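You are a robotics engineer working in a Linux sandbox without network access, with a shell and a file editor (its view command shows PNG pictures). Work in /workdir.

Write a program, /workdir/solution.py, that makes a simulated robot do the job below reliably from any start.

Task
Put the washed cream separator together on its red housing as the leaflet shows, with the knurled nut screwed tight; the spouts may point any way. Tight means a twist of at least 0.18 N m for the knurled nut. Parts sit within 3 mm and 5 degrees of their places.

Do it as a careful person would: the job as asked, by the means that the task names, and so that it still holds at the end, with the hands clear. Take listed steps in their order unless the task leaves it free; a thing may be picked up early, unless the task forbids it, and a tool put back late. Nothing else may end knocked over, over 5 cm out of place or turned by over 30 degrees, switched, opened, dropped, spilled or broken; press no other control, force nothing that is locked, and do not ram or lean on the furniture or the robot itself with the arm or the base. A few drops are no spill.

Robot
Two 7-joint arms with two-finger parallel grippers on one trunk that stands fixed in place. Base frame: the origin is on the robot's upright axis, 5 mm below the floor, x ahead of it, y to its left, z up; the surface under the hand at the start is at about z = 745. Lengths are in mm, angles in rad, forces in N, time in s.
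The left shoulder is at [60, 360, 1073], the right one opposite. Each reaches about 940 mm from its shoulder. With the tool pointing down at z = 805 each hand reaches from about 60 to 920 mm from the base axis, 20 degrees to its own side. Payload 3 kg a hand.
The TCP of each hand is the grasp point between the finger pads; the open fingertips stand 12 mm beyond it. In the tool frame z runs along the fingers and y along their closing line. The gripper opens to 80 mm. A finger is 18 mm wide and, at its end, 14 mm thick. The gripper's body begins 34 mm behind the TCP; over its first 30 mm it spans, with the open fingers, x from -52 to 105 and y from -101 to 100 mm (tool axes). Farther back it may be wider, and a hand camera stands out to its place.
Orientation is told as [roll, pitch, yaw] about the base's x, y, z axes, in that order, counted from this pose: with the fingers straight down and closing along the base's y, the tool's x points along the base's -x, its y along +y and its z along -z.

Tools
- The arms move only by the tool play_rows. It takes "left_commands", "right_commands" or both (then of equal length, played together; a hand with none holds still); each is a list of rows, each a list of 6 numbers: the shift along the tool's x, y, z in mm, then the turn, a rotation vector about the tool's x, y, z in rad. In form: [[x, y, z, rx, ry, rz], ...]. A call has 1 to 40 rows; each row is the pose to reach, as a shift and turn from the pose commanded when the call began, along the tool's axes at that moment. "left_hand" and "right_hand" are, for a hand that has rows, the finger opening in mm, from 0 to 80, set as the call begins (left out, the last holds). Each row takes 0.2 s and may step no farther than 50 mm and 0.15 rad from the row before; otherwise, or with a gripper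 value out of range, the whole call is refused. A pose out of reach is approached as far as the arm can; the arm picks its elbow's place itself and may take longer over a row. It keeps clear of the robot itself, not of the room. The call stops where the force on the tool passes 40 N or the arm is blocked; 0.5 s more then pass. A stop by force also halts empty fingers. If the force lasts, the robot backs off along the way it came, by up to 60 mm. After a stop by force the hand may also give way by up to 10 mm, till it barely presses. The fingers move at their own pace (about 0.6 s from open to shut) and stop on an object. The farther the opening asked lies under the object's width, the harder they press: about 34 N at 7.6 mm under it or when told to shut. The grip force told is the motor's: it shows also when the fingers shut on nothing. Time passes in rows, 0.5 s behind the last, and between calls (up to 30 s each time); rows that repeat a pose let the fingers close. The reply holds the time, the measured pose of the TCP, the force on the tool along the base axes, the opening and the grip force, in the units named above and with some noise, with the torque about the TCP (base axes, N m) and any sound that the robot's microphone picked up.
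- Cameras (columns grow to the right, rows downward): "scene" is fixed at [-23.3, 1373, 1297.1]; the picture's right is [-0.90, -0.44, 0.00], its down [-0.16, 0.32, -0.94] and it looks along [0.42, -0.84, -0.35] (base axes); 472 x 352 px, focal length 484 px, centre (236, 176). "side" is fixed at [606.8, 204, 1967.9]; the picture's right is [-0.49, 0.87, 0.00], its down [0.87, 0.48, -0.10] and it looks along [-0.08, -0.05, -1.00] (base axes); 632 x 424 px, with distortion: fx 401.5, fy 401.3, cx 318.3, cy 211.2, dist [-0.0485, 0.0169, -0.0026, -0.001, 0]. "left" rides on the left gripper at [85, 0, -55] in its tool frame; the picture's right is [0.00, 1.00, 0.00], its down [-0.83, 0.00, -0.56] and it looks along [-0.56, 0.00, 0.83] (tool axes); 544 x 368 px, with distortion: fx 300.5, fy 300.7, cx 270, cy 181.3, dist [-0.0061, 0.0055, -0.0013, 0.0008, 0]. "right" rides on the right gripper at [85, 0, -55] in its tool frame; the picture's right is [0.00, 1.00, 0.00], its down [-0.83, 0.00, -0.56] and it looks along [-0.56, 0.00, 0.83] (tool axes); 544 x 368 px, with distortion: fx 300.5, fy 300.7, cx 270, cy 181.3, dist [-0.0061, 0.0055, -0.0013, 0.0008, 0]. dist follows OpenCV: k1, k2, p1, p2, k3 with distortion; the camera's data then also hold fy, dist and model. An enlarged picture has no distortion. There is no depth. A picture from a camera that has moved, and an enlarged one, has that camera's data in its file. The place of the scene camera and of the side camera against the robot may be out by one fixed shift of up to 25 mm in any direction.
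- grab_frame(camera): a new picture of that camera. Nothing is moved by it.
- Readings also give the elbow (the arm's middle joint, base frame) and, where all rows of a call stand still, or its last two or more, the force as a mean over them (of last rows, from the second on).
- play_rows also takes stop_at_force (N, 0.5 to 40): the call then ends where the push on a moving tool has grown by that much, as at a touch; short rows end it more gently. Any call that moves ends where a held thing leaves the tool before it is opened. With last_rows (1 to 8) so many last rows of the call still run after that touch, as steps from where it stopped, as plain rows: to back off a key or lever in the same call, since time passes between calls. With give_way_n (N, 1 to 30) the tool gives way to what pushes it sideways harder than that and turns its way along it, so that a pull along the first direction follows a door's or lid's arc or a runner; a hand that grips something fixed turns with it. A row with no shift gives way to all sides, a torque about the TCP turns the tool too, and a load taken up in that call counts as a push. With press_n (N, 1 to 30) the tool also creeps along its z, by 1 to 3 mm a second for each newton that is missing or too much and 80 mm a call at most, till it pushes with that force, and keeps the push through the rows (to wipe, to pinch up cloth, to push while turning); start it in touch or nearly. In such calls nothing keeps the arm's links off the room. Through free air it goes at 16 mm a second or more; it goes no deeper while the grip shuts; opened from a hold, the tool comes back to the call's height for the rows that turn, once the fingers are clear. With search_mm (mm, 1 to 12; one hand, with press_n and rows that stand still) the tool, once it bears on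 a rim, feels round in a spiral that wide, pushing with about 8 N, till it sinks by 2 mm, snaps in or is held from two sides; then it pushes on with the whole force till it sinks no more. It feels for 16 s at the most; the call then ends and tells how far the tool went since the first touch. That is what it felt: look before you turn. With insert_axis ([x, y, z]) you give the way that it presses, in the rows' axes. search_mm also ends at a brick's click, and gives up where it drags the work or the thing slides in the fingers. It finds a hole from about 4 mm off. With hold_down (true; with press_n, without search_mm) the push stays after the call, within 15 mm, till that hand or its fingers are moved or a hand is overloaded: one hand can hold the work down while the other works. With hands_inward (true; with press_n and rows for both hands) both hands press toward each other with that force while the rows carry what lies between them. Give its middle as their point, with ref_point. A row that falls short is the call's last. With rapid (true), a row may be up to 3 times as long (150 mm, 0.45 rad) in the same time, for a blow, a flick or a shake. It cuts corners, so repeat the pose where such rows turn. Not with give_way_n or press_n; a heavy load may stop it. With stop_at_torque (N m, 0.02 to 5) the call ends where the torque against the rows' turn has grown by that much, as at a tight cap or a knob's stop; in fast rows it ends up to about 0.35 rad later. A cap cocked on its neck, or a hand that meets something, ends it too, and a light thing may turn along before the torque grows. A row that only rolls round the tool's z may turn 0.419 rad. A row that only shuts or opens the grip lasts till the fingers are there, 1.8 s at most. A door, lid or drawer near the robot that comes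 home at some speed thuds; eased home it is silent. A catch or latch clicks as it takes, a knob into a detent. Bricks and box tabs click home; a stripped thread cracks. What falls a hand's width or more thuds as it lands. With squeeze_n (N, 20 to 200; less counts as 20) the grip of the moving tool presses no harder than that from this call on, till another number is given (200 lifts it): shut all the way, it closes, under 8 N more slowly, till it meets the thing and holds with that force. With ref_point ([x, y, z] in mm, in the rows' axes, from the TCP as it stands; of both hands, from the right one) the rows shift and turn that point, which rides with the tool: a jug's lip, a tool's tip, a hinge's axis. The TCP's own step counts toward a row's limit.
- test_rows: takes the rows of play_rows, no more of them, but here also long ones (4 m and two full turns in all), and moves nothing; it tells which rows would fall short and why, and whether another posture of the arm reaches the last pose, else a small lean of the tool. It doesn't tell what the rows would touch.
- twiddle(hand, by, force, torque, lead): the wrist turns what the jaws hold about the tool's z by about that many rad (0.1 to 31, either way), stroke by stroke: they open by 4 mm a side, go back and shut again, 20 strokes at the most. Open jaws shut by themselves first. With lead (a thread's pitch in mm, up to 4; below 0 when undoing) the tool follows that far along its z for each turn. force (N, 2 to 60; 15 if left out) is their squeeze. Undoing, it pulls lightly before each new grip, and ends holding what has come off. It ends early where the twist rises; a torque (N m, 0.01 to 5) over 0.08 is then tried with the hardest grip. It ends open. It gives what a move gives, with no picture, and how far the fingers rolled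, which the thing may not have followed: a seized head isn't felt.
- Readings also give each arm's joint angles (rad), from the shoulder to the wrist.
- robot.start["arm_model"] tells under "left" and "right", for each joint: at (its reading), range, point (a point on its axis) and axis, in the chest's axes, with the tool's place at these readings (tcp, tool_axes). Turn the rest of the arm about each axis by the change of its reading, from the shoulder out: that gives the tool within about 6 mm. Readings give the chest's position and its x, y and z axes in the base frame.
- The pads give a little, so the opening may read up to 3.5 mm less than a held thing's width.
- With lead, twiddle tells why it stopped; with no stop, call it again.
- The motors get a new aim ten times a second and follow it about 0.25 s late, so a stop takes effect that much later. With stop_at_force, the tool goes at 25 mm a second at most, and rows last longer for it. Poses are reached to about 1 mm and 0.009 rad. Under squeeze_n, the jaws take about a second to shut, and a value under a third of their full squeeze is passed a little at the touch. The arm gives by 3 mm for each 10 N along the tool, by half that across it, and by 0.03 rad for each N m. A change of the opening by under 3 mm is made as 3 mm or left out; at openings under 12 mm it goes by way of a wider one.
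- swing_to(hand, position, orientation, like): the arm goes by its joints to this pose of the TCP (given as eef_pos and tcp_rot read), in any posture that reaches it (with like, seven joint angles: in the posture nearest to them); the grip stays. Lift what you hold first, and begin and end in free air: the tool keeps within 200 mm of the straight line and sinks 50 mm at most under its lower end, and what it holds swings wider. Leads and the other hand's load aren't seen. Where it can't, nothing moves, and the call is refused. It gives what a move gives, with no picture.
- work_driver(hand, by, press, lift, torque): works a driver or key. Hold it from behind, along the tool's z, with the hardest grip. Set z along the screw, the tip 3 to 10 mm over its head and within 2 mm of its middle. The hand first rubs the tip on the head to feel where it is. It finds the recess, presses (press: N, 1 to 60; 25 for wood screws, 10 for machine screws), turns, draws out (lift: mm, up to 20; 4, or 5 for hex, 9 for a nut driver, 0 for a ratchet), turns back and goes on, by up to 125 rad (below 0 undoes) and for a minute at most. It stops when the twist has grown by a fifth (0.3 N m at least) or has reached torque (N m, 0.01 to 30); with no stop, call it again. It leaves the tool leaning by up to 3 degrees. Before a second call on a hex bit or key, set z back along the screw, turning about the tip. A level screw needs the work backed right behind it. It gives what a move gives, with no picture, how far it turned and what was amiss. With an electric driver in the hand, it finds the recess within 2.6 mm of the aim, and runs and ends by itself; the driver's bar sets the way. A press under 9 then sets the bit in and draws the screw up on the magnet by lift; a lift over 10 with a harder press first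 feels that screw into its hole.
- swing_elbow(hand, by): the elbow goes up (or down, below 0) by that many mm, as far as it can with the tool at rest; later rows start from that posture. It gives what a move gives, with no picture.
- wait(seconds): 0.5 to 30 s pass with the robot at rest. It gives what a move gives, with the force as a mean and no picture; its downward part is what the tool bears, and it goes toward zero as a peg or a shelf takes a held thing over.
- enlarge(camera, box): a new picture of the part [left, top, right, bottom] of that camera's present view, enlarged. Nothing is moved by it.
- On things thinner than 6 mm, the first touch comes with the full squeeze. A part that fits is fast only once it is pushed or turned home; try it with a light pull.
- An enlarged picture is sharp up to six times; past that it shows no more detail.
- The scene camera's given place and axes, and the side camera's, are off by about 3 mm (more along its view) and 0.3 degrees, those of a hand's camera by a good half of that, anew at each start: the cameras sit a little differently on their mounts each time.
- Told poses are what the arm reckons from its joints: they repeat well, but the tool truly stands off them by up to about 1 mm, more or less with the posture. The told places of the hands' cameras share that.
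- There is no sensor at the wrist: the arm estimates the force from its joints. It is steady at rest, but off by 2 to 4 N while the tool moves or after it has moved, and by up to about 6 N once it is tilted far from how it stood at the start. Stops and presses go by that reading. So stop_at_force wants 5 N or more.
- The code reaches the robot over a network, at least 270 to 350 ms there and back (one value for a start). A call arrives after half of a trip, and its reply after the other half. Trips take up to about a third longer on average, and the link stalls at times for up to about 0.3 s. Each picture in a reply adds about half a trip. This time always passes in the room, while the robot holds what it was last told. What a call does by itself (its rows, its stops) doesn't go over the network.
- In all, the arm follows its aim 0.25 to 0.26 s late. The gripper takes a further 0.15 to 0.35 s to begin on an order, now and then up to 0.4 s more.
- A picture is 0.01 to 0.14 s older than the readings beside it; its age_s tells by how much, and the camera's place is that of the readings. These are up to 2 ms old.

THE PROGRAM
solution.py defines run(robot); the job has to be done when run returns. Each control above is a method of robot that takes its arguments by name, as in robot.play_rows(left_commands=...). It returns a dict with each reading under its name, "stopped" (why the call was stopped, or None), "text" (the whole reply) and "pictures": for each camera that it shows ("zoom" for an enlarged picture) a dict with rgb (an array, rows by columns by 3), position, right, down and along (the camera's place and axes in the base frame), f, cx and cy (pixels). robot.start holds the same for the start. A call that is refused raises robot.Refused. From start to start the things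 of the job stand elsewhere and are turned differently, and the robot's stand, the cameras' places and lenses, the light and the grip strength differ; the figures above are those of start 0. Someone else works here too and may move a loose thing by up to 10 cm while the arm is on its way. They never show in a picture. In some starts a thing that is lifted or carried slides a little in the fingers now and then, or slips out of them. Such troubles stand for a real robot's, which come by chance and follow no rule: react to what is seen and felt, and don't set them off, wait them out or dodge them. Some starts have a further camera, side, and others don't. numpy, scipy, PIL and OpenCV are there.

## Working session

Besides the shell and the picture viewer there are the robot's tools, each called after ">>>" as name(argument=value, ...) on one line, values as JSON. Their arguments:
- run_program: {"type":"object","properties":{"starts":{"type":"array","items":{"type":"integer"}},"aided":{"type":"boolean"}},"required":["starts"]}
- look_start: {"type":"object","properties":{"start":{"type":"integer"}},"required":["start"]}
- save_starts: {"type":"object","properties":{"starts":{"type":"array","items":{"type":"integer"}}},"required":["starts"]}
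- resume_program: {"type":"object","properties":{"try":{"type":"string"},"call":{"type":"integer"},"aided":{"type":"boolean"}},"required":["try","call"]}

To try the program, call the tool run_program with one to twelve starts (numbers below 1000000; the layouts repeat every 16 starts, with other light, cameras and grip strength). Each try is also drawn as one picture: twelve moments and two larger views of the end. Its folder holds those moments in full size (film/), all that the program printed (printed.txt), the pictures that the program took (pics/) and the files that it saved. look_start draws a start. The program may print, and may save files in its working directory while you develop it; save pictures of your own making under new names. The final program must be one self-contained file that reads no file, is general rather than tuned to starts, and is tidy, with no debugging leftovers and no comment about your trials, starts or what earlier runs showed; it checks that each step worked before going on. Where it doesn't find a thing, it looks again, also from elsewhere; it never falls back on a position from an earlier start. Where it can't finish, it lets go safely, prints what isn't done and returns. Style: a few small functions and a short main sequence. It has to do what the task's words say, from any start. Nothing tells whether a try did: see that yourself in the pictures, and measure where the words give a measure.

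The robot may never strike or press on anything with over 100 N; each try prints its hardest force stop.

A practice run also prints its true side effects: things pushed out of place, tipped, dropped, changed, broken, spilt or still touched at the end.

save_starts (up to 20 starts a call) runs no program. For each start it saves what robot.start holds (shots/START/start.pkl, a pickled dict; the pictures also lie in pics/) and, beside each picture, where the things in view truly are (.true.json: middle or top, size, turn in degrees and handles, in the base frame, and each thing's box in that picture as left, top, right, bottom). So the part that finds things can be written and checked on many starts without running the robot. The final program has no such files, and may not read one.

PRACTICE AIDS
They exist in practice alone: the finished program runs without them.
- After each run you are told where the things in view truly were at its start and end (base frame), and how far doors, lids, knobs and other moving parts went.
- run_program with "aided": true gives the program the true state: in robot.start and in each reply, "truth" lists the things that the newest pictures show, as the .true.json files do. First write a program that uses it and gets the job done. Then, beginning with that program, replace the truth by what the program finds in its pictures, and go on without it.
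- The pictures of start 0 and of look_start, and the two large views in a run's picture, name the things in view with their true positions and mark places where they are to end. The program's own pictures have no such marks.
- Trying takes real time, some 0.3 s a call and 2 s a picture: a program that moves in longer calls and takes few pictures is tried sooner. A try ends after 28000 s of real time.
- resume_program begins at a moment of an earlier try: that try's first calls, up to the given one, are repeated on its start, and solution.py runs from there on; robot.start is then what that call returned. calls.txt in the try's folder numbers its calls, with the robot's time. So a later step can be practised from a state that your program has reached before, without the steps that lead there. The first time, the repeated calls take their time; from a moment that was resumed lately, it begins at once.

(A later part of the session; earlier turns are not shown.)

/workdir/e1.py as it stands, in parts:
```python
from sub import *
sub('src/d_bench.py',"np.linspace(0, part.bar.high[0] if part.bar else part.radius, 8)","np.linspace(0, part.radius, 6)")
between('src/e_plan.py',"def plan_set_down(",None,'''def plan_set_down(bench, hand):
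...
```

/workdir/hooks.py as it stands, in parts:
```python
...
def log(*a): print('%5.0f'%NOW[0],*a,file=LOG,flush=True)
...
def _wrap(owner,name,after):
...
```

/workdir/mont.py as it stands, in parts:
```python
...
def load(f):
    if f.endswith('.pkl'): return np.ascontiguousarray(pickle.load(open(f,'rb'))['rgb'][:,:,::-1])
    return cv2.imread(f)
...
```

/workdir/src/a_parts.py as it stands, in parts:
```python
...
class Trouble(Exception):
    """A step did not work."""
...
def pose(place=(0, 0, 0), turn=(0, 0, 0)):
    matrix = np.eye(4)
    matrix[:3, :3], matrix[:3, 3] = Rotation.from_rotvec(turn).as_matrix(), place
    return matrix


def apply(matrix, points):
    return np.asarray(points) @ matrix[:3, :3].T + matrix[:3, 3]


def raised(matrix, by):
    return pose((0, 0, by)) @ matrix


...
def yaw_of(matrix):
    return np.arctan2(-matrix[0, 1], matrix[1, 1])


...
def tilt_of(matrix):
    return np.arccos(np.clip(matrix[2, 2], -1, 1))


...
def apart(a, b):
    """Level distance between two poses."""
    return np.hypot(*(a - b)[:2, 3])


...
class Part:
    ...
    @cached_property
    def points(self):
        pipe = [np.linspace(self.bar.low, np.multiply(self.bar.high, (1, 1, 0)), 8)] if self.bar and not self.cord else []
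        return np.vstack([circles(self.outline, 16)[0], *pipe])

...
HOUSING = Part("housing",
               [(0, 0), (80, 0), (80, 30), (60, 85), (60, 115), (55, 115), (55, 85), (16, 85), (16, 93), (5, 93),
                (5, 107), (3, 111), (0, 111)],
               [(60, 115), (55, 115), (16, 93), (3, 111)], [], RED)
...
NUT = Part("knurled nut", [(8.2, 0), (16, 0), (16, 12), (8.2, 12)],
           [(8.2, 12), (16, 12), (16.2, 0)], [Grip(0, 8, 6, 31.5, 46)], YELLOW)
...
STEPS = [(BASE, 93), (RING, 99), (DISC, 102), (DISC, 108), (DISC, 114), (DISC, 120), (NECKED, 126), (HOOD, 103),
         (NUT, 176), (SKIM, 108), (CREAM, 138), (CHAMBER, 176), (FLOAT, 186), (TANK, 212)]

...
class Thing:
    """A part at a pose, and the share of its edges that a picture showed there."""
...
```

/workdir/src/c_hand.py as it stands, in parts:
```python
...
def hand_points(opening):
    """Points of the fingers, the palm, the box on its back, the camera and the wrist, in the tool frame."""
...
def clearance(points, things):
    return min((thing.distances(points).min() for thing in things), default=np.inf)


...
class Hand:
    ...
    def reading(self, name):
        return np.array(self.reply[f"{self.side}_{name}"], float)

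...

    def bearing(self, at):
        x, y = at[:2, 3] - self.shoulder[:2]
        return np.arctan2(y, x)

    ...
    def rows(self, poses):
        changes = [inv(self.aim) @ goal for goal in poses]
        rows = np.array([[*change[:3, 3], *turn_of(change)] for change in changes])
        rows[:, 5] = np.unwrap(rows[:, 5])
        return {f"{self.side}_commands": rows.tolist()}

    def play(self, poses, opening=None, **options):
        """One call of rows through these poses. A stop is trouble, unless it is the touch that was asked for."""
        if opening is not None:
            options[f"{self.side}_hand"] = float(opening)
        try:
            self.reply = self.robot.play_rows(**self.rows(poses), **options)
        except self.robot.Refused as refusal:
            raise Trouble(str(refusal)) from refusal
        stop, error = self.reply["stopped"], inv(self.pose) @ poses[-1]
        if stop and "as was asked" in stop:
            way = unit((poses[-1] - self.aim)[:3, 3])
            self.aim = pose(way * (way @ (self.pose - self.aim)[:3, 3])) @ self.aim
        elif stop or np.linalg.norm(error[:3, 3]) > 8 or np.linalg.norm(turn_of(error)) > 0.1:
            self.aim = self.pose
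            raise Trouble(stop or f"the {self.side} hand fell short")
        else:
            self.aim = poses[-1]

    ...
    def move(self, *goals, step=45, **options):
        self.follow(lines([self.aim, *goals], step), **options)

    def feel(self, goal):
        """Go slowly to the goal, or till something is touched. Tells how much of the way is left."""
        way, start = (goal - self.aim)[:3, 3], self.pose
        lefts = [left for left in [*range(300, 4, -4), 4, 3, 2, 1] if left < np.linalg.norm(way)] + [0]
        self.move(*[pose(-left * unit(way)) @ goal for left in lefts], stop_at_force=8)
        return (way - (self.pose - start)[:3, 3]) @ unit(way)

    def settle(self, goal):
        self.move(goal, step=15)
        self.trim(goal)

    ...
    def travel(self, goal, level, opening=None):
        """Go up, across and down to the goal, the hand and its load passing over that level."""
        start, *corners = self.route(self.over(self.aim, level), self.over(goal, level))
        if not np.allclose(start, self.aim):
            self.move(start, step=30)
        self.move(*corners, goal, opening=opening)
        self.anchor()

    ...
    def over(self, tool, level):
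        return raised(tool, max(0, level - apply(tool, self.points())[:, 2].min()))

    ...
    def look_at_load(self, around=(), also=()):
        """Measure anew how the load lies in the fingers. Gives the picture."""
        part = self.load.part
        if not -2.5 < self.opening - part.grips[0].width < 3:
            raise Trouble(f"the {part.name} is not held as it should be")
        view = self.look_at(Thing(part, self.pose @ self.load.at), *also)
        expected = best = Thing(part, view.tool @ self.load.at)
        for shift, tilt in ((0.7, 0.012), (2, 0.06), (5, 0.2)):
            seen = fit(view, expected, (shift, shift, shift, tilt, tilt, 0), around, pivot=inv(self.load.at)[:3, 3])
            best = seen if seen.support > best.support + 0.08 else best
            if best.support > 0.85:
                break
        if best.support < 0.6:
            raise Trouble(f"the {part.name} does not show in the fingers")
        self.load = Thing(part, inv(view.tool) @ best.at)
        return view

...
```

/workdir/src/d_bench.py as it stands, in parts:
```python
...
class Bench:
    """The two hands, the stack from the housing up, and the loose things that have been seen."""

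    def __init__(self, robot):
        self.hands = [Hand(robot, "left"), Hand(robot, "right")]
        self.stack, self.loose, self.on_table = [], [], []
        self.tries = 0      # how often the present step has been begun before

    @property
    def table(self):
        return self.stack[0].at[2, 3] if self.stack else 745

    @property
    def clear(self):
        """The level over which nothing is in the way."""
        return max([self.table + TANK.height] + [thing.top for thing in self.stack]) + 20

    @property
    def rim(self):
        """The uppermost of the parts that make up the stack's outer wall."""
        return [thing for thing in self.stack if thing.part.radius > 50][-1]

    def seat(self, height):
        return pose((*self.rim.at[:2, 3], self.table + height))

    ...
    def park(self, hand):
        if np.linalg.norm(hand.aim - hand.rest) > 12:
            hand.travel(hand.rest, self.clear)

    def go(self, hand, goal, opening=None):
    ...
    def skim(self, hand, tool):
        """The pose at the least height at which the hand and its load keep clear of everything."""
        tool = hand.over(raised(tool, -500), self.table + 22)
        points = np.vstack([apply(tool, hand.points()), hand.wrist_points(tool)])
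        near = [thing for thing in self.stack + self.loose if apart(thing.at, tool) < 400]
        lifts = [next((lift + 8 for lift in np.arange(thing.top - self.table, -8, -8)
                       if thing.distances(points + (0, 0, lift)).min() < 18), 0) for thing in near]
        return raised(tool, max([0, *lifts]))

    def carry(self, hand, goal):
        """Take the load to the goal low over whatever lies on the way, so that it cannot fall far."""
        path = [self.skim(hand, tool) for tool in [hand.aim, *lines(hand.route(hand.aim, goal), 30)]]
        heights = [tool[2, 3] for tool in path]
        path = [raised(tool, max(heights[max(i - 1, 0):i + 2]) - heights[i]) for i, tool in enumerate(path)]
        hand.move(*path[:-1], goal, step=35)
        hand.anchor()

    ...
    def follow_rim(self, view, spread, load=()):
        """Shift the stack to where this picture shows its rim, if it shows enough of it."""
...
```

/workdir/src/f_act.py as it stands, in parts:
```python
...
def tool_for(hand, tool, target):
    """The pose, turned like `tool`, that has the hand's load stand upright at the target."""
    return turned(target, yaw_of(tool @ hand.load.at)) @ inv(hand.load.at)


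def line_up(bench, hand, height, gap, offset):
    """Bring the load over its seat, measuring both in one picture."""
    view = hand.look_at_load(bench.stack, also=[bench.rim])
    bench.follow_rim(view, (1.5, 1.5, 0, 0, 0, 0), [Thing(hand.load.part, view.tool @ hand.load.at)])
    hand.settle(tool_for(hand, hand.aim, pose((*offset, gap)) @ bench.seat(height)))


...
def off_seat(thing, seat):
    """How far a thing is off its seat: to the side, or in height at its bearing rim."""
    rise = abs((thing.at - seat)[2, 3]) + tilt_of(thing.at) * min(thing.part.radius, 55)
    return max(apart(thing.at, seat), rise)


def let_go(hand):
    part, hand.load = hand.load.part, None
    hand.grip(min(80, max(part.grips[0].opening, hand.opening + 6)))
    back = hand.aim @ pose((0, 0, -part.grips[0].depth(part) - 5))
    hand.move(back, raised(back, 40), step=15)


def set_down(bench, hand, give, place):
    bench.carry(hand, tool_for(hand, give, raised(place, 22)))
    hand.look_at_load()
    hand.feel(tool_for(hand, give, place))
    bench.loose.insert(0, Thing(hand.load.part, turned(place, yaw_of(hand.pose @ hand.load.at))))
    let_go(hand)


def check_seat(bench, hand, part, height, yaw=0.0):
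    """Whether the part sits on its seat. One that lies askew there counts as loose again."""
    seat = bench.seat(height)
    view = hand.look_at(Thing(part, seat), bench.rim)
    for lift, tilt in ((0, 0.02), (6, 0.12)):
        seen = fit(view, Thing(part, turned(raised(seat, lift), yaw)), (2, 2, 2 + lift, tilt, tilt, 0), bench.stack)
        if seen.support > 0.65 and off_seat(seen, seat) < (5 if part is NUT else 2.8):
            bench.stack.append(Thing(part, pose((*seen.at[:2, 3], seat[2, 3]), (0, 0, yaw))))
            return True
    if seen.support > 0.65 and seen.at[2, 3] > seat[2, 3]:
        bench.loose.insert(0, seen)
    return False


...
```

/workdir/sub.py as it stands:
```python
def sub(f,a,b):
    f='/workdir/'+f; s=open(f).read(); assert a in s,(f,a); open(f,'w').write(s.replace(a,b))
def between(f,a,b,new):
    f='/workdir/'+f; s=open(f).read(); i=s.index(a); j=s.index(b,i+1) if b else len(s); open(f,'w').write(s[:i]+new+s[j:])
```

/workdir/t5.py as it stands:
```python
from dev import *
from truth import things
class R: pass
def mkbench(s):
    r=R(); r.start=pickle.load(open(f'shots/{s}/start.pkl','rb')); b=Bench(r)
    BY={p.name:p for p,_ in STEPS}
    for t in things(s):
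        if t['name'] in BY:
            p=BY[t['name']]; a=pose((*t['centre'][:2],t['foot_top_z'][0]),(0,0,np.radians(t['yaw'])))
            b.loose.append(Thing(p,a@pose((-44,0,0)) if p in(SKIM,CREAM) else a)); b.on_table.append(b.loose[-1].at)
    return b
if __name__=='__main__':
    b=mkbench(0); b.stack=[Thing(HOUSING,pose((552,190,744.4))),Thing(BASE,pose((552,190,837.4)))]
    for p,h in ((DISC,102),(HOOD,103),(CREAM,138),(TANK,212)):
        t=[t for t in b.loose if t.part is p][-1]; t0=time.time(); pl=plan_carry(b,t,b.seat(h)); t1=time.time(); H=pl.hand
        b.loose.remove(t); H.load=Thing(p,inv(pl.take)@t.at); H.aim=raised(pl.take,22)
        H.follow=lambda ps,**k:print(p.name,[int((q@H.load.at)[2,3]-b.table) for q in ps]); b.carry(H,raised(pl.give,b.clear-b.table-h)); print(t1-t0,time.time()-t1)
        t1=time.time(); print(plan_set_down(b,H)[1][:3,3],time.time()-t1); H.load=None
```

View /workdir/pics/m1.png

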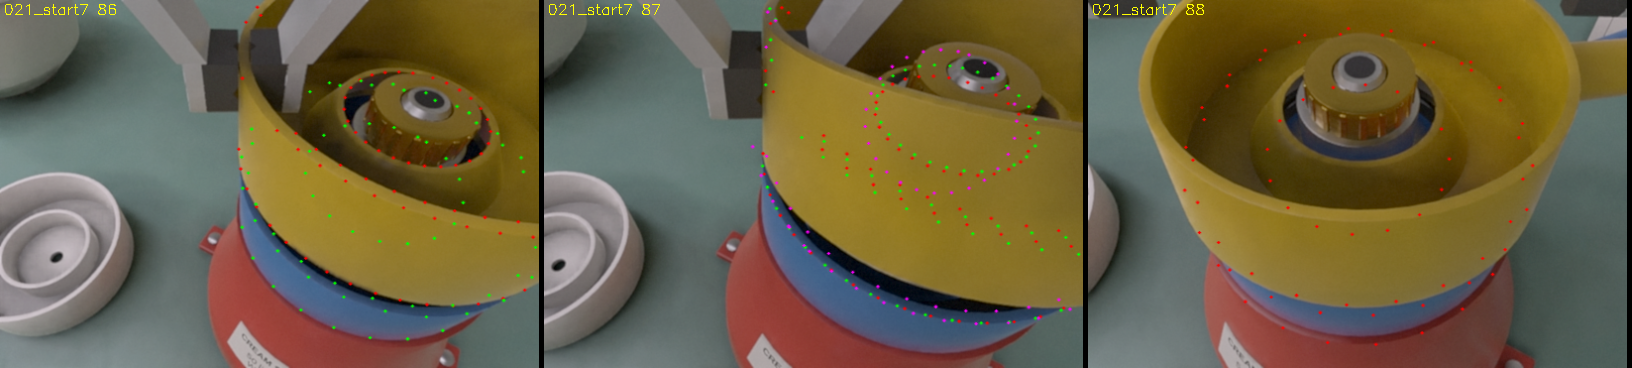

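```bash
cd /workdir && mkdir -p old/src3 && cp src/* old/src3/ && cat > e2.py <<'EOF'
from sub import *
# hand
sub('src/c_hand.py','''        try:
            self.reply = self.robot.play_rows(**self.rows(poses), **options)
        except self.robot.Refused as refusal:
            raise Trouble(str(refusal)) from refusal
''','''        self.call(self.robot.play_rows, **self.rows(poses), **options)
''')
sub('src/c_hand.py','''    def play(self, poses''','''    def call(self, control, **arguments):
        try:
            self.reply = control(**arguments)
        except self.robot.Refused as refusal:
            raise Trouble(str(refusal)) from refusal

    def play(self, poses''')
sub('src/c_hand.py','''    def points(self):
''','''    def fold(self):
        """Go to rest by the joints, which brings back an elbow that has drifted to the side."""
        self.call(self.robot.swing_to, hand=self.side, position=self.rest[:3, 3].tolist(), orientation=[0, 0, 0],
                  like=[0, -0.8, 0, 2.6, 0, 1.3, 0])
        self.aim = self.pose

    def points(self):
''')
sub('src/c_hand.py','''    def bearing(self, at):''','''    @property
    def held(self):
        """The load's pose in the base frame."""
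        return self.pose @ self.load.at

    def bearing(self, at):''')
sub('src/c_hand.py','Thing(part, self.pose @ self.load.at)','Thing(part, self.held)')
# bench
sub('src/d_bench.py','''            hand.travel(hand.rest, self.clear)
''','''            hand.travel(pose((130, 0, 0)) @ hand.rest, self.clear)
            hand.fold()
''')
sub('src/d_bench.py','''        tool = hand.over(raised(tool, -500), self.table + 22)
''','''        by_stack = apart(tool @ hand.load.at, self.rim.at) < HOUSING.radius + hand.load.part.radius + 15
        tool = hand.over(raised(tool, -500), self.clear if by_stack else self.table + 22)
''')
sub('src/d_bench.py','''        self.tries = 0 ''','''        self.axes = {}      # for each hand: where it has seen the housing
        self.tries = 0 ''')
sub('src/a_parts.py','(NUT, 176)','(NUT, 175)')
between('src/f_act.py','def line_up','def let_go','''def off_seat(part, at, seat):
    """How far a part is off its seat: to the side, or in height at its bearing rim."""
    return max(apart(at, seat), abs((at - seat)[2, 3]) + tilt_of(at) * min(part.radius, 55))


def line_up(bench, hand, height, offset):
    """Bring the load to that height over the stack's middle, measuring both in one picture."""
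    view = hand.look_at_load(bench.stack, also=[bench.rim])
    bench.follow_rim(view, (1.5, 1.5, 0, 0, 0, 0), [Thing(hand.load.part, view.tool @ hand.load.at)])
    if bench.rim.part is HOUSING:
        bench.axes[hand] = bench.rim.at
    hand.settle(tool_for(hand, hand.aim, pose((*offset, 0)) @ bench.seat(height)))


def sink(bench, hand, height, nudge=(0, 0)):
    """Lower the load to that height, or till it touches. Tells how much of the way is left."""
    return hand.feel(pose((*nudge, bench.table + height - hand.held[2, 3])) @ hand.aim)


def enter_rim(bench, hand, height, offset):
    """Lead the load's spigot halfway into the stack's rim. Tells whether it went in without catching."""
    if sink(bench, hand, height + 10) > 3:
        return False
    line_up(bench, hand, height + 10, offset)
    sink(bench, hand, height + 4)
    hand.look_at_load(bench.stack)
    return off_seat(hand.load.part, hand.held, bench.seat(height + 4)) < 2.4


def lower_on_seat(bench, hand, give, height):
    """Thread the load on the stack, as far down as the hand can follow it."""
    part, hover = hand.load.part, bench.clear - bench.table
    bench.carry(hand, tool_for(hand, give, bench.seat(hover)))
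    for offset in [(0, 0), (0, 0), (1, 0), (-0.5, 0.9), (-0.5, -0.9)]:
        line_up(bench, hand, hover, offset)
        start, points = hand.aim, apply(hand.aim, hand_points(round(hand.opening)))
        free = next((way for way in range(200) if clearance(points - (0, 0, way), bench.stack) < 1), 200)
        lowest = max(height, hover - free + 3)
        if part.radius < 50 or enter_rim(bench, hand, height, offset):
            to_axis = (bench.axes.get(hand, bench.stack[0].at) - bench.rim.at)[:2, 3]  # so that play doesn't add up
            sink(bench, hand, lowest, to_axis / max(1, np.hypot(*to_axis)))
            hand.look_at_load(bench.stack)
            if hand.held[2, 3] - bench.table - lowest < (8 if lowest > height else 6 if part is NUT else 3.5):
                return
        hand.move(start, step=10)
    raise Trouble(f"the {part.name} does not go down on its seat")


''')
sub('src/f_act.py','off_seat(seen, seat)','off_seat(part, seen.at, seat)')
sub('src/f_act.py','yaw_of(hand.pose @ hand.load.at)','yaw_of(hand.held)')
sub('src/g_main.py','yaw_of(hand.pose @ hand.load.at)','yaw_of(hand.held)')
EOF
python e2.py && cat >> hooks.py <<'EOF'
_wrap(Hand,'fold',lambda r,h:log('  fold',h.side,'took %.1f'%(h.reply['time_s']-NOW[0]),h.reply['stopped'],(h.pose-h.rest)[:3,3],h.reading('joint angles')))
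_wrap(G,'enter_rim',lambda r,b,h,z,o:log('ENTER',h.load.part.name,r,'%.1f'%off_seat(h.load.part,h.held,b.seat(z+4))))
EOF
sed -i 's/^_wrap(G,.tighten.*$//' hooks.py; sh mk.sh hooks.py && python t5.py; grep -h "lower_on_seat" runs/021_start17/log.txt | sed 's/  */ /g' | cut -c1-110; grep -m1 "measure_stack housing" runs/021_start17/log.txt
```

```text
cone disc [21, 25, 41, 41, 41, 41, 41, 22, 21, 21, 21, 26, 43, 78, 112, 147, 181, 198, 198, 198, 201, 201, 202, 198]
0.252335786819458 0.09597349166870117
[ 452.  -292.   744.4] 0.153641939163208
bowl hood [22, 22, 22, 22, 35, 51, 51, 51, 65, 65, 65, 65, 65, 65, 82, 115, 148, 182, 199, 199, 199, 202, 202, 202, 198]
0.19312214851379395 0.08038616180419922
[401.5 590.5 744.4] 0.11753702163696289
cream spout [21, 21, 26, 34, 40, 53, 59, 59, 72, 98, 124, 136, 136, 153, 184, 200, 201, 201, 201, 202, 202, 202, 202, 198]
1.3849577903747559 0.07224178314208984
[ 452.  -292.   744.4] 0.12275338172912598
milk tank [22, 22, 22, 22, 21, 24, 25, 41, 73, 89, 102, 130, 157, 185, 198, 199, 199, 199, 199, 201, 202, 202, 201, 199]
0.16501426696777344 0.0800027847290039
[348.  665.  744.4] 0.038401126861572266
 112 v28 look_at_load<lower_on_seat bowl base [470.2 15.2 836.7] tilt 0.1 d [ 0.1 -0.2 0.4] q 0.91 op 19.7
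 154 v33 look_at_load<lower_on_seat rubber ring [469.1 15.6 874.5] tilt 0.3 d [ 0.1 -0.2 -0.3] q 0.99 op 5.5
 196 v38 look_at_load<lower_on_seat cone disc [470. 15. 862.9] tilt 1.8 d [-0.3 -0.2 -0. ] q 0.93 op 27.8
 240 v43 look_at_load<lower_on_seat cone disc [469.8 15.2 862.3] tilt 4.8 d [ 1.2 -1.3 -0.1] q 0.96 op 27.8
 279 v48 look_at_load<lower_on_seat cone disc [470.5 15.2 863.2] tilt 0.8 d [0.8 0.8 0.1] q 0.88 op 28.1
 321 v53 look_at_load<lower_on_seat cone disc [469.9 14.5 863.4] tilt 0.2 d [ 0.1 -0.1 0.2] q 0.97 op 28.1
 361 v58 look_at_load<lower_on_seat necked disc [470.4 14.8 869.4] tilt 0.3 d [ 0.2 0.2 -0.2] q 0.92 op 28.7
 409 v63 look_at_load<lower_on_seat bowl hood [468.7 15.6 846.6] tilt 0.2 d [-0.1 0.1 0.2] q 0.91 op 37.4
 443 v68 look_at_load<lower_on_seat knurled nut [470.8 15.9 920.2] tilt 0.2 d [1.1 1.1 0.4] q 0.99 op 31.3
 666 v86 look_at_load<lower_on_seat skim milk spout [469.3 15.6 851.3] tilt 0.2 d [-0. 0.1 -0.2] q 0.99 op 2.9
 708 v92 look_at_load<lower_on_seat cream spout [469.7 15.4 881.4] tilt 0.2 d [ 0.2 -0.1 0.2] q 0.97 op 3.8
 753 v98 look_at_load<lower_on_seat float chamber [469.5 16.2 919.3] tilt 0.0 d [-0. -0.1 0.1] q 0.96 op 3.2
 789 v103 look_at_load<lower_on_seat float [470. 16.4 929.4] tilt 0.2 d [-0. 0.1 0.4] q 0.92 op 12.8
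 844 v110 look_at_load<lower_on_seat milk tank [470.3 15.6 955.4] tilt 0.3 d [-0. -0.2 0.1] q 0.88 op 2.6
   57   v20 follow_rim<measure_stack housing [469.9  14.9 743.1] tilt 0.0 d [ 2.  -1.2  0.9] q 0.98 op 80.0
```

>>> run_program(starts=[19,20,21,22,23,24,25,26,27,28,29,30])

```text
start 19: the program ran to its end; ended at 895 s after 506 calls; force stops 0; side effects: none; picture: runs/022_start19/film.png
truly, at the start (base frame, mm): bowl base middle [567.0, -136.0, 774.0], turned 31.0 degrees; rubber ring middle [828.0, -7.0, 746.0], turned -67.0 degrees; cone disc middle [582.0, -300.0, 741.0], turned -2.0 degrees; cone disc middle [477.0, -238.0, 741.0], turned 27.0 degrees; cone disc middle [495.0, -459.0, 741.0], turned -164.0 degrees; cone disc middle [484.0, -623.0, 741.0], turned -79.0 degrees; necked disc middle [682.0, -293.0, 748.0], turned -164.0 degrees; bowl hood middle [605.0, 297.0, 763.0], turned -81.0 degrees; skim milk spout middle [788.0, -402.0, 750.0], turned -96.0 degrees; cream spout middle [668.0, -458.0, 754.0], turned 86.0 degrees; float chamber middle [565.0, 29.0, 753.0], turned -176.0 degrees; float middle [633.0, 174.0, 746.0], turned -76.0 degrees; milk tank middle [869.0, 254.0, 790.0], turned -64.0 degrees; knurled nut middle [564.0, -554.0, 737.0], turned 160.0 degrees; ring rest middle [828.0, -7.0, 737.0], turned 23.0 degrees
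truly, at the end (base frame, mm): bowl base middle [717.0, -115.0, 867.0], turned -58.0 degrees; rubber ring middle [717.0, -115.0, 833.0], turned -173.0 degrees; cone disc middle [717.0, -115.0, 843.0], turned -72.0 degrees; cone disc middle [717.0, -114.0, 849.0], turned -55.0 degrees; cone disc middle [717.0, -114.0, 855.0], turned 144.0 degrees; cone disc middle [717.0, -114.0, 861.0], turned -133.0 degrees; necked disc middle [717.0, -114.0, 874.0], turned 107.0 degrees; bowl hood middle [717.0, -115.0, 866.0], turned 167.0 degrees; skim milk spout middle [717.0, -158.0, 858.0], turned -90.0 degrees; cream spout middle [740.0, -77.0, 892.0], turned 59.0 degrees; float chamber middle [716.0, -115.0, 929.0], turned -165.0 degrees; float middle [716.0, -115.0, 932.0], turned -99.0 degrees; milk tank middle [716.0, -115.0, 1002.0], turned -77.0 degrees; knurled nut middle [717.0, -115.0, 903.0], turned 88.0 degrees
cone disc: stopped in row 6 (right hand): the held thing left the tool; the commanded pose is now the measured one
The separator is put together.

start 20: the program ran to its end; ended at 883 s after 514 calls; force stops 0; side effects: none; picture: runs/022_start20/film.png
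truly, at the start (base frame, mm): bowl base middle [306.0, 76.0, 793.0], turned -177.0 degrees; rubber ring middle [604.0, 181.0, 764.0], turned -86.0 degrees; cone disc middle [430.0, -114.0, 759.0], turned 138.0 degrees; cone disc middle [332.0, -140.0, 759.0], turned 21.0 degrees; cone disc middle [375.0, -241.0, 759.0], turned -114.0 degrees; cone disc middle [316.0, -384.0, 759.0], turned 146.0 degrees; necked disc middle [435.0, 160.0, 766.0], turned -99.0 degrees; bowl hood middle [477.0, 539.0, 781.0], turned -139.0 degrees; skim milk spout middle [651.0, -149.0, 768.0], turned 1.0 degrees; cream spout middle [544.0, -447.0, 772.0], turned -98.0 degrees; float chamber middle [455.0, 269.0, 771.0], turned -101.0 degrees; float middle [345.0, 365.0, 764.0], turned -91.0 degrees; milk tank middle [714.0, 408.0, 809.0], turned -32.0 degrees; knurled nut middle [419.0, 96.0, 756.0], turned -180.0 degrees; ring rest middle [604.0, 181.0, 756.0], turned 4.0 degrees
truly, at the end (base frame, mm): bowl base middle [532.0, 25.0, 886.0], turned -12.0 degrees; rubber ring middle [532.0, 25.0, 851.0], turned 7.0 degrees; cone disc middle [532.0, 25.0, 861.0], turned -64.0 degrees; cone disc middle [531.0, 25.0, 867.0], turned 174.0 degrees; cone disc middle [531.0, 25.0, 873.0], turned 60.0 degrees; cone disc middle [531.0, 25.0, 879.0], turned 0.0 degrees; necked disc middle [531.0, 25.0, 892.0], turned 98.0 degrees; bowl hood middle [532.0, 25.0, 884.0], turned -46.0 degrees; skim milk spout middle [567.0, 52.0, 876.0], turned 39.0 degrees; cream spout middle [545.0, -18.0, 910.0], turned -73.0 degrees; float chamber middle [532.0, 24.0, 947.0], turned -142.0 degrees; float middle [533.0, 22.0, 950.0], turned -123.0 degrees; milk tank middle [532.0, 24.0, 1021.0],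 turned -74.0 degrees; knurled nut middle [532.0, 25.0, 921.0], turned -21.0 degrees
cone disc: the cone disc is not held as it should be
bowl hood: stopped in row 6 (left hand): the held thing left the tool; the commanded pose is now the measured one
The separator is put together.

start 21: the program ran to its end; ended at 857 s after 475 calls; force stops 0; side effects: none; picture: runs/022_start21/film.png
truly, at the start (base frame, mm): bowl base middle [400.0, -1.0, 783.0], turned 157.0 degrees; rubber ring middle [691.0, 128.0, 754.0], turned -52.0 degrees; cone disc middle [533.0, 152.0, 749.0], turned -26.0 degrees; cone disc middle [365.0, -204.0, 749.0], turned 107.0 degrees; cone disc middle [492.0, -322.0, 749.0], turned -138.0 degrees; cone disc middle [386.0, -341.0, 749.0], turned -132.0 degrees; necked disc middle [518.0, -210.0, 756.0], turned -57.0 degrees; bowl hood middle [371.0, 474.0, 771.0], turned 180.0 degrees; skim milk spout middle [641.0, -246.0, 758.0], turned -91.0 degrees; cream spout middle [643.0, -461.0, 762.0], turned 19.0 degrees; float chamber middle [417.0, 129.0, 761.0], turned -83.0 degrees; float middle [360.0, 267.0, 754.0], turned 13.0 degrees; milk tank middle [551.0, 398.0, 799.0], turned -173.0 degrees; knurled nut middle [447.0, -555.0, 746.0], turned -109.0 degrees; ring rest middle [691.0, 128.0, 746.0], turned 38.0 degrees
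truly, at the end (base frame, mm): bowl base middle [571.0, -20.0, 876.0], turned 31.0 degrees; rubber ring middle [571.0, -20.0, 841.0], turned 137.0 degrees; cone disc middle [571.0, -19.0, 851.0], turned -149.0 degrees; cone disc middle [571.0, -19.0, 857.0], turned 2.0 degrees; cone disc middle [572.0, -20.0, 869.0], turned 149.0 degrees; necked disc middle [572.0, -20.0, 882.0], turned -151.0 degrees; bowl hood middle [571.0, -20.0, 874.0], turned 25.0 degrees; skim milk spout middle [573.0, -63.0, 866.0], turned -87.0 degrees; cream spout middle [599.0, 14.0, 900.0], turned 51.0 degrees; float chamber middle [571.0, -21.0, 937.0], turned -101.0 degrees; float middle [571.0, -20.0, 940.0], turned -6.0 degrees; milk tank middle [571.0, -21.0, 1011.0], turned 133.0 degrees; knurled nut middle [571.0, -20.0, 911.0], turned -167.0 degrees
The separator is put together.

start 22: the program ran to its end; ended at 914 s after 499 calls; force stops 0; side effects: none; picture: runs/022_start22/film.png
truly, at the start (base frame, mm): bowl base middle [575.0, 12.0, 790.0], turned 81.0 degrees; rubber ring middle [868.0, 59.0, 762.0], turned -67.0 degrees; cone disc middle [617.0, -95.0, 757.0], turned 137.0 degrees; cone disc middle [552.0, -232.0, 757.0], turned -81.0 degrees; cone disc middle [596.0, -350.0, 757.0], turned -102.0 degrees; cone disc middle [707.0, -525.0, 757.0], turned -76.0 degrees; necked disc middle [639.0, -210.0, 764.0], turned -94.0 degrees; bowl hood middle [632.0, 374.0, 779.0], turned 103.0 degrees; skim milk spout middle [848.0, -266.0, 766.0], turned -92.0 degrees; cream spout middle [732.0, -359.0, 770.0], turned 91.0 degrees; float chamber middle [575.0, 161.0, 769.0], turned -98.0 degrees; float middle [694.0, 196.0, 762.0], turned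 168.0 degrees; milk tank middle [882.0, 389.0, 806.0], turned -74.0 degrees; knurled nut middle [746.0, -206.0, 753.0], turned -97.0 degrees
truly, at the end (base frame, mm): bowl base middle [750.0, -13.0, 883.0], turned -57.0 degrees; rubber ring middle [750.0, -13.0, 849.0], turned -131.0 degrees; cone disc middle [750.0, -13.0, 859.0], turned 10.0 degrees; cone disc middle [750.0, -13.0, 865.0], turned 160.0 degrees; cone disc middle [750.0, -13.0, 871.0], turned 154.0 degrees; cone disc middle [750.0, -13.0, 877.0], turned 136.0 degrees; necked disc middle [750.0, -13.0, 890.0], turned 147.0 degrees; bowl hood middle [751.0, -12.0, 882.0], turned -56.0 degrees; skim milk spout middle [781.0, -45.0, 874.0], turned -47.0 degrees; cream spout middle [708.0, -22.0, 908.0], turned -168.0 degrees; float chamber middle [751.0, -13.0, 945.0], turned -77.0 degrees; float middle [751.0, -14.0, 948.0], turned 154.0 degrees; milk tank middle [882.0, 389.0, 806.0], turned -74.0 degrees; knurled nut middle [750.0, -13.0, 919.0], turned 117.0 degrees
Stopped: the milk tank could not be put in its place. Not done: milk tank

start 23: the program ran to its end; ended at 889 s after 486 calls; force stops 0; side effects: none; picture: runs/022_start23/film.png
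truly, at the start (base frame, mm): bowl base middle [531.0, -69.0, 780.0], turned -127.0 degrees; rubber ring middle [855.0, 23.0, 751.0], turned -124.0 degrees; cone disc middle [543.0, -175.0, 746.0], turned -82.0 degrees; cone disc middle [629.0, -246.0, 746.0], turned -61.0 degrees; cone disc middle [678.0, -351.0, 746.0], turned 164.0 degrees; cone disc middle [478.0, -429.0, 746.0], turned -9.0 degrees; necked disc middle [508.0, 37.0, 753.0], turned 177.0 degrees; bowl hood middle [546.0, 364.0, 768.0], turned -78.0 degrees; skim milk spout middle [830.0, -253.0, 755.0], turned -93.0 degrees; cream spout middle [727.0, -527.0, 759.0], turned -67.0 degrees; float chamber middle [649.0, 136.0, 758.0], turned -88.0 degrees; float middle [527.0, 263.0, 751.0], turned 89.0 degrees; milk tank middle [820.0, 368.0, 796.0], turned 42.0 degrees; knurled nut middle [720.0, -237.0, 743.0], turned -26.0 degrees
truly, at the end (base frame, mm): bowl base middle [711.0, -57.0, 873.0], turned 126.0 degrees; rubber ring middle [711.0, -57.0, 838.0], turned 118.0 degrees; cone disc middle [711.0, -57.0, 848.0], turned -174.0 degrees; cone disc middle [710.0, -57.0, 854.0], turned -142.0 degrees; cone disc middle [710.0, -57.0, 860.0], turned 124.0 degrees; cone disc middle [711.0, -57.0, 866.0], turned -68.0 degrees; necked disc middle [711.0, -57.0, 879.0], turned 70.0 degrees; bowl hood middle [710.0, -57.0, 871.0], turned 154.0 degrees; skim milk spout middle [739.0, -91.0, 863.0], turned -50.0 degrees; cream spout middle [741.0, -88.0, 897.0], turned -45.0 degrees; float chamber middle [710.0, -57.0, 934.0], turned -87.0 degrees; float middle [710.0, -58.0, 937.0], turned 69.0 degrees; milk tank middle [710.0, -58.0, 1008.0], turned 20.0 degrees; knurled nut middle [711.0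, -57.0, 909.0], turned -152.0 degrees
bowl base: the bowl base is no longer where it was
The separator is put together.

start 24: the program ran to its end; ended at 878 s after 497 calls; force stops 0; side effects: none; picture: runs/022_start24/film.png
truly, at the start (base frame, mm): bowl base middle [579.0, 104.0, 792.0], turned 9.0 degrees; rubber ring middle [828.0, 237.0, 763.0], turned -103.0 degrees; cone disc middle [537.0, -24.0, 758.0], turned 154.0 degrees; cone disc middle [507.0, -128.0, 758.0], turned -34.0 degrees; cone disc middle [560.0, -232.0, 758.0], turned -75.0 degrees; cone disc middle [568.0, -364.0, 758.0], turned 51.0 degrees; necked disc middle [626.0, 13.0, 765.0], turned -108.0 degrees; bowl hood middle [504.0, 553.0, 780.0], turned -6.0 degrees; skim milk spout middle [825.0, -39.0, 767.0], turned 15.0 degrees; cream spout middle [762.0, -259.0, 771.0], turned 78.0 degrees; float chamber middle [566.0, 295.0, 770.0], turned -97.0 degrees; float middle [519.0, 439.0, 763.0], turned -31.0 degrees; milk tank middle [806.0, 511.0, 808.0], turned 14.0 degrees; knurled nut middle [635.0, -135.0, 755.0], turned -87.0 degrees; ring rest middle [828.0, 237.0, 755.0], turned -13.0 degrees
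truly, at the end (base frame, mm): bowl base middle [719.0, 105.0, 885.0], turned 160.0 degrees; rubber ring middle [719.0, 106.0, 850.0], turned 7.0 degrees; cone disc middle [719.0, 105.0, 860.0], turned -40.0 degrees; cone disc middle [720.0, 105.0, 866.0], turned 140.0 degrees; cone disc middle [720.0, 105.0, 878.0], turned -127.0 degrees; necked disc middle [720.0, 105.0, 891.0], turned 1.0 degrees; bowl hood middle [719.0, 105.0, 883.0], turned 94.0 degrees; skim milk spout middle [763.0, 103.0, 875.0], turned -2.0 degrees; cream spout middle [739.0, 143.0, 909.0], turned 62.0 degrees; float chamber middle [719.0, 104.0, 946.0], turned -125.0 degrees; float middle [719.0, 105.0, 949.0], turned -55.0 degrees; milk tank middle [719.0, 105.0, 1020.0], turned -17.0 degrees; knurled nut middle [719.0, 105.0, 920.0], turned 46.0 degrees
The separator is put together.

start 25: the program ran to its end; ended at 856 s after 478 calls; force stops 0; side effects: none; picture: runs/022_start25/film.png
truly, at the start (base frame, mm): bowl base middle [540.0, 42.0, 790.0], turned 59.0 degrees; rubber ring middle [822.0, 66.0, 761.0], turned -80.0 degrees; cone disc middle [559.0, -182.0, 757.0], turned 167.0 degrees; cone disc middle [586.0, -90.0, 757.0], turned -20.0 degrees; cone disc middle [459.0, -241.0, 757.0], turned -38.0 degrees; cone disc middle [466.0, -492.0, 757.0], turned 57.0 degrees; necked disc middle [793.0, -91.0, 764.0], turned -58.0 degrees; bowl hood middle [615.0, 463.0, 778.0], turned -161.0 degrees; skim milk spout middle [742.0, -252.0, 766.0], turned -97.0 degrees; cream spout middle [625.0, -346.0, 770.0], turned 83.0 degrees; float chamber middle [584.0, 177.0, 769.0], turned -93.0 degrees; float middle [557.0, 305.0, 762.0], turned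 80.0 degrees; milk tank middle [821.0, 413.0, 806.0], turned 6.0 degrees; knurled nut middle [529.0, -324.0, 753.0], turned 19.0 degrees; leaflet middle [955.0, -357.0, 880.0], turned -90.0 degrees
truly, at the end (base frame, mm): bowl base middle [691.0, -5.0, 883.0], turned -33.0 degrees; rubber ring middle [690.0, -6.0, 848.0], turned 148.0 degrees; cone disc middle [690.0, -5.0, 865.0], turned 82.0 degrees; cone disc middle [690.0, -5.0, 859.0], turned -127.0 degrees; cone disc middle [690.0, -5.0, 871.0], turned -119.0 degrees; necked disc middle [690.0, -5.0, 890.0], turned 132.0 degrees; bowl hood middle [690.0, -5.0, 882.0], turned 63.0 degrees; skim milk spout middle [709.0, -45.0, 874.0], turned -66.0 degrees; cream spout middle [723.0, 26.0, 908.0], turned 45.0 degrees; float chamber middle [692.0, -6.0, 945.0], turned -119.0 degrees; float middle [692.0, -5.0, 948.0], turned 56.0 degrees; milk tank middle [692.0, -7.0, 1018.0], turned -27.0 degrees; knurled nut middle [691.0, -5.0, 919.0], turned -51.0 degrees
rubber ring: it does not show on its seat
The separator is put together.

start 26: the program ran to its end; ended at 886 s after 496 calls; force stops 0; side effects: none; picture: runs/022_start26/film.png
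truly, at the start (base frame, mm): bowl base middle [534.0, -18.0, 791.0], turned 111.0 degrees; rubber ring middle [824.0, 100.0, 762.0], turned -63.0 degrees; cone disc middle [697.0, 110.0, 758.0], turned -58.0 degrees; cone disc middle [551.0, -159.0, 758.0], turned 119.0 degrees; cone disc middle [531.0, -349.0, 758.0], turned -66.0 degrees; cone disc middle [553.0, -528.0, 758.0], turned 109.0 degrees; necked disc middle [641.0, -272.0, 765.0], turned 140.0 degrees; bowl hood middle [652.0, 439.0, 780.0], turned -103.0 degrees; skim milk spout middle [789.0, -266.0, 767.0], turned -81.0 degrees; cream spout middle [757.0, -546.0, 771.0], turned -112.0 degrees; float chamber middle [563.0, 110.0, 770.0], turned -91.0 degrees; float middle [621.0, 253.0, 763.0], turned -163.0 degrees; milk tank middle [894.0, 345.0, 807.0], turned -168.0 degrees; knurled nut middle [641.0, -156.0, 754.0], turned -164.0 degrees; ring rest middle [824.0, 100.0, 754.0], turned 27.0 degrees
truly, at the end (base frame, mm): bowl base middle [714.0, -59.0, 884.0], turned 10.0 degrees; rubber ring middle [714.0, -59.0, 849.0], turned 162.0 degrees; cone disc middle [714.0, -58.0, 860.0], turned -152.0 degrees; cone disc middle [714.0, -58.0, 866.0], turned 30.0 degrees; cone disc middle [714.0, -59.0, 878.0], turned 62.0 degrees; necked disc middle [714.0, -59.0, 891.0], turned 65.0 degrees; bowl hood middle [714.0, -58.0, 883.0], turned 125.0 degrees; skim milk spout middle [749.0, -86.0, 875.0], turned -39.0 degrees; cream spout middle [714.0, -102.0, 909.0], turned -90.0 degrees; float chamber middle [715.0, -58.0, 946.0], turned -83.0 degrees; float middle [715.0, -59.0, 949.0], turned 175.0 degrees; milk tank middle [715.0, -59.0, 1019.0], turned 147.0 degrees; knurled nut middle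 [714.0, -59.0, 920.0], turned 97.0 degrees
The separator is put together.

start 27: the program ran to its end; ended at 1015 s after 534 calls; force stops 1, the hardest at 59 N; side effects: none; picture: runs/022_start27/film.png
truly, at the start (base frame, mm): bowl base middle [558.0, 50.0, 784.0], turned -82.0 degrees; rubber ring middle [848.0, 176.0, 755.0], turned -115.0 degrees; cone disc middle [585.0, -102.0, 750.0], turned -119.0 degrees; cone disc middle [590.0, -188.0, 750.0], turned -81.0 degrees; cone disc middle [607.0, -281.0, 750.0], turned 92.0 degrees; cone disc middle [639.0, -441.0, 750.0], turned -100.0 degrees; necked disc middle [687.0, -112.0, 757.0], turned -138.0 degrees; bowl hood middle [589.0, 475.0, 772.0], turned -44.0 degrees; skim milk spout middle [843.0, -171.0, 759.0], turned -92.0 degrees; cream spout middle [813.0, -426.0, 763.0], turned 166.0 degrees; float chamber middle [670.0, 230.0, 762.0], turned -41.0 degrees; float middle [531.0, 224.0, 755.0], turned -145.0 degrees; milk tank middle [815.0, 500.0, 800.0], turned 155.0 degrees; knurled nut middle [715.0, -229.0, 747.0], turned -133.0 degrees
truly, at the end (base frame, mm): bowl base middle [755.0, 38.0, 877.0], turned 72.0 degrees; rubber ring middle [755.0, 38.0, 842.0], turned 2.0 degrees; cone disc middle [755.0, 38.0, 852.0], turned 46.0 degrees; cone disc middle [755.0, 37.0, 858.0], turned 94.0 degrees; cone disc middle [755.0, 37.0, 864.0], turned -93.0 degrees; cone disc middle [755.0, 37.0, 870.0], turned 82.0 degrees; necked disc middle [756.0, 38.0, 883.0], turned 26.0 degrees; bowl hood middle [755.0, 37.0, 875.0], turned 94.0 degrees; skim milk spout middle [783.0, 4.0, 867.0], turned -51.0 degrees; cream spout middle [714.0, 23.0, 901.0], turned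 -159.0 degrees; float chamber middle [756.0, 39.0, 938.0], turned -54.0 degrees; float middle [755.0, 38.0, 941.0], turned -154.0 degrees; milk tank middle [756.0, 39.0, 1012.0], turned 104.0 degrees; knurled nut middle [755.0, 38.0, 912.0], turned 16.0 degrees
cone disc: it does not show on its seat
bowl hood: stopped in row 6 (left hand): the force on the tool passed its limit at 59 N (the readings are from after the stop); the commanded pose is now the measured one
The separator is put together.

start 28: the program ran to its end; ended at 981 s after 548 calls; force stops 1, the hardest at 49 N; side effects: none; picture: runs/022_start28/film.png
truly, at the start (base frame, mm): bowl base middle [604.0, -1.0, 783.0], turned -164.0 degrees; rubber ring middle [819.0, 109.0, 754.0], turned -107.0 degrees; cone disc middle [556.0, -173.0, 750.0], turned 96.0 degrees; cone disc middle [593.0, -286.0, 750.0], turned 95.0 degrees; cone disc middle [586.0, -478.0, 750.0], turned -61.0 degrees; cone disc middle [609.0, -362.0, 750.0], turned -84.0 degrees; necked disc middle [703.0, -223.0, 757.0], turned 7.0 degrees; bowl hood middle [518.0, 404.0, 772.0], turned 81.0 degrees; skim milk spout middle [876.0, -137.0, 759.0], turned 100.0 degrees; cream spout middle [761.0, -410.0, 763.0], turned 103.0 degrees; float chamber middle [559.0, 128.0, 762.0], turned 6.0 degrees; float middle [550.0, 301.0, 755.0], turned 151.0 degrees; milk tank middle [773.0, 365.0, 799.0], turned -77.0 degrees; knurled nut middle [885.0, -324.0, 746.0], turned 85.0 degrees; ring rest middle [819.0, 109.0, 746.0], turned -17.0 degrees
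truly, at the end (base frame, mm): bowl base middle [747.0, -14.0, 876.0], turned 50.0 degrees; rubber ring middle [747.0, -14.0, 841.0], turned 76.0 degrees; cone disc middle [747.0, -14.0, 852.0], turned -37.0 degrees; cone disc middle [747.0, -13.0, 858.0], turned -22.0 degrees; cone disc middle [746.0, -13.0, 870.0], turned -158.0 degrees; cone disc middle [746.0, -13.0, 864.0], turned 167.0 degrees; necked disc middle [746.0, -13.0, 883.0], turned -109.0 degrees; bowl hood middle [747.0, -14.0, 875.0], turned -90.0 degrees; skim milk spout middle [708.0, 7.0, 867.0], turned 151.0 degrees; cream spout middle [707.0, -33.0, 901.0], turned -156.0 degrees; float chamber middle [747.0, -14.0, 938.0], turned 11.0 degrees; float middle [748.0, -15.0, 941.0], turned 117.0 degrees; milk tank middle [747.0, -14.0, 1011.0], turned -94.0 degrees; knurled nut middle [747.0, -14.0, 912.0], turned -73.0 degrees
knurled nut: stopped in row 6 (right hand): the held thing left the tool; the commanded pose is now the measured one
float chamber: the float chamber does not show in the fingers
float: stopped in row 12 (left hand): the force on the tool passed its limit at 49 N (the readings are from after the stop); the commanded pose is now the measured one
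The separator is put together.

start 29: the program ran to its end; ended at 870 s after 488 calls; force stops 0; side effects: none; picture: runs/022_start29/film.png
truly, at the start (base frame, mm): bowl base middle [386.0, 10.0, 782.0], turned 9.0 degrees; rubber ring middle [695.0, 125.0, 754.0], turned -86.0 degrees; cone disc middle [347.0, -158.0, 749.0], turned 18.0 degrees; cone disc middle [362.0, -255.0, 749.0], turned 104.0 degrees; cone disc middle [387.0, -350.0, 749.0], turned -95.0 degrees; cone disc middle [356.0, -427.0, 749.0], turned -96.0 degrees; necked disc middle [457.0, -175.0, 756.0], turned 10.0 degrees; bowl hood middle [472.0, 483.0, 771.0], turned -102.0 degrees; skim milk spout middle [644.0, -266.0, 758.0], turned -91.0 degrees; cream spout middle [502.0, -336.0, 762.0], turned 91.0 degrees; float chamber middle [397.0, 185.0, 761.0], turned 114.0 degrees; float middle [478.0, 386.0, 754.0], turned 0.0 degrees; milk tank middle [680.0, 341.0, 798.0], turned 81.0 degrees; knurled nut middle [611.0, -110.0, 745.0], turned 51.0 degrees; ring rest middle [695.0, 125.0, 745.0], turned 4.0 degrees
truly, at the end (base frame, mm): bowl base middle [532.0, -9.0, 875.0], turned -133.0 degrees; rubber ring middle [532.0, -9.0, 841.0], turned 98.0 degrees; cone disc middle [532.0, -8.0, 851.0], turned -127.0 degrees; cone disc middle [532.0, -8.0, 857.0], turned -24.0 degrees; cone disc middle [532.0, -8.0, 863.0], turned 155.0 degrees; cone disc middle [532.0, -8.0, 869.0], turned 166.0 degrees; necked disc middle [532.0, -8.0, 882.0], turned -123.0 degrees; bowl hood middle [532.0, -9.0, 874.0], turned 60.0 degrees; skim milk spout middle [537.0, -52.0, 866.0], turned -82.0 degrees; cream spout middle [488.0, -3.0, 900.0], turned 173.0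 degrees; float chamber middle [532.0, -9.0, 937.0], turned 89.0 degrees; float middle [531.0, -9.0, 940.0], turned -42.0 degrees; milk tank middle [532.0, -9.0, 1010.0], turned 44.0 degrees; knurled nut middle [532.0, -9.0, 911.0], turned -166.0 degrees
The separator is put together.

start 30: the program ran to its end; ended at 846 s after 485 calls; force stops 0; side effects: none; picture: runs/022_start30/film.png
truly, at the start (base frame, mm): bowl base middle [380.0, -204.0, 788.0], turned 90.0 degrees; rubber ring middle [721.0, -52.0, 759.0], turned -72.0 degrees; cone disc middle [493.0, -334.0, 755.0], turned -26.0 degrees; cone disc middle [478.0, -712.0, 755.0], turned 66.0 degrees; cone disc middle [388.0, -528.0, 755.0], turned 94.0 degrees; cone disc middle [437.0, -615.0, 755.0], turned 138.0 degrees; necked disc middle [632.0, -111.0, 762.0], turned 5.0 degrees; bowl hood middle [344.0, 172.0, 777.0], turned -40.0 degrees; skim milk spout middle [642.0, -389.0, 764.0], turned -83.0 degrees; cream spout middle [550.0, -507.0, 768.0], turned 97.0 degrees; float chamber middle [360.0, -38.0, 767.0], turned -81.0 degrees; float middle [292.0, 353.0, 760.0], turned 73.0 degrees; milk tank middle [610.0, 220.0, 804.0], turned -16.0 degrees; knurled nut middle [720.0, -196.0, 751.0], turned 178.0 degrees; ring rest middle [721.0, -52.0, 751.0], turned 18.0 degrees
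truly, at the end (base frame, mm): bowl base middle [535.0, -160.0, 881.0], turned -135.0 degrees; rubber ring middle [535.0, -161.0, 846.0], turned 65.0 degrees; cone disc middle [535.0, -161.0, 857.0], turned 103.0 degrees; cone disc middle [534.0, -160.0, 875.0], turned -93.0 degrees; necked disc middle [535.0, -160.0, 888.0], turned -123.0 degrees; bowl hood middle [535.0, -161.0, 880.0], turned 90.0 degrees; skim milk spout middle [565.0, -193.0, 872.0], turned -48.0 degrees; cream spout middle [499.0, -184.0, 906.0], turned -148.0 degrees; float chamber middle [535.0, -161.0, 943.0], turned -77.0 degrees; float middle [535.0, -161.0, 946.0], turned 28.0 degrees; milk tank middle [536.0, -161.0, 1016.0], turned -51.0 degrees; knurled nut middle [535.0, -160.0, 917.0], turned -55.0 degrees
The separator is put together.
```

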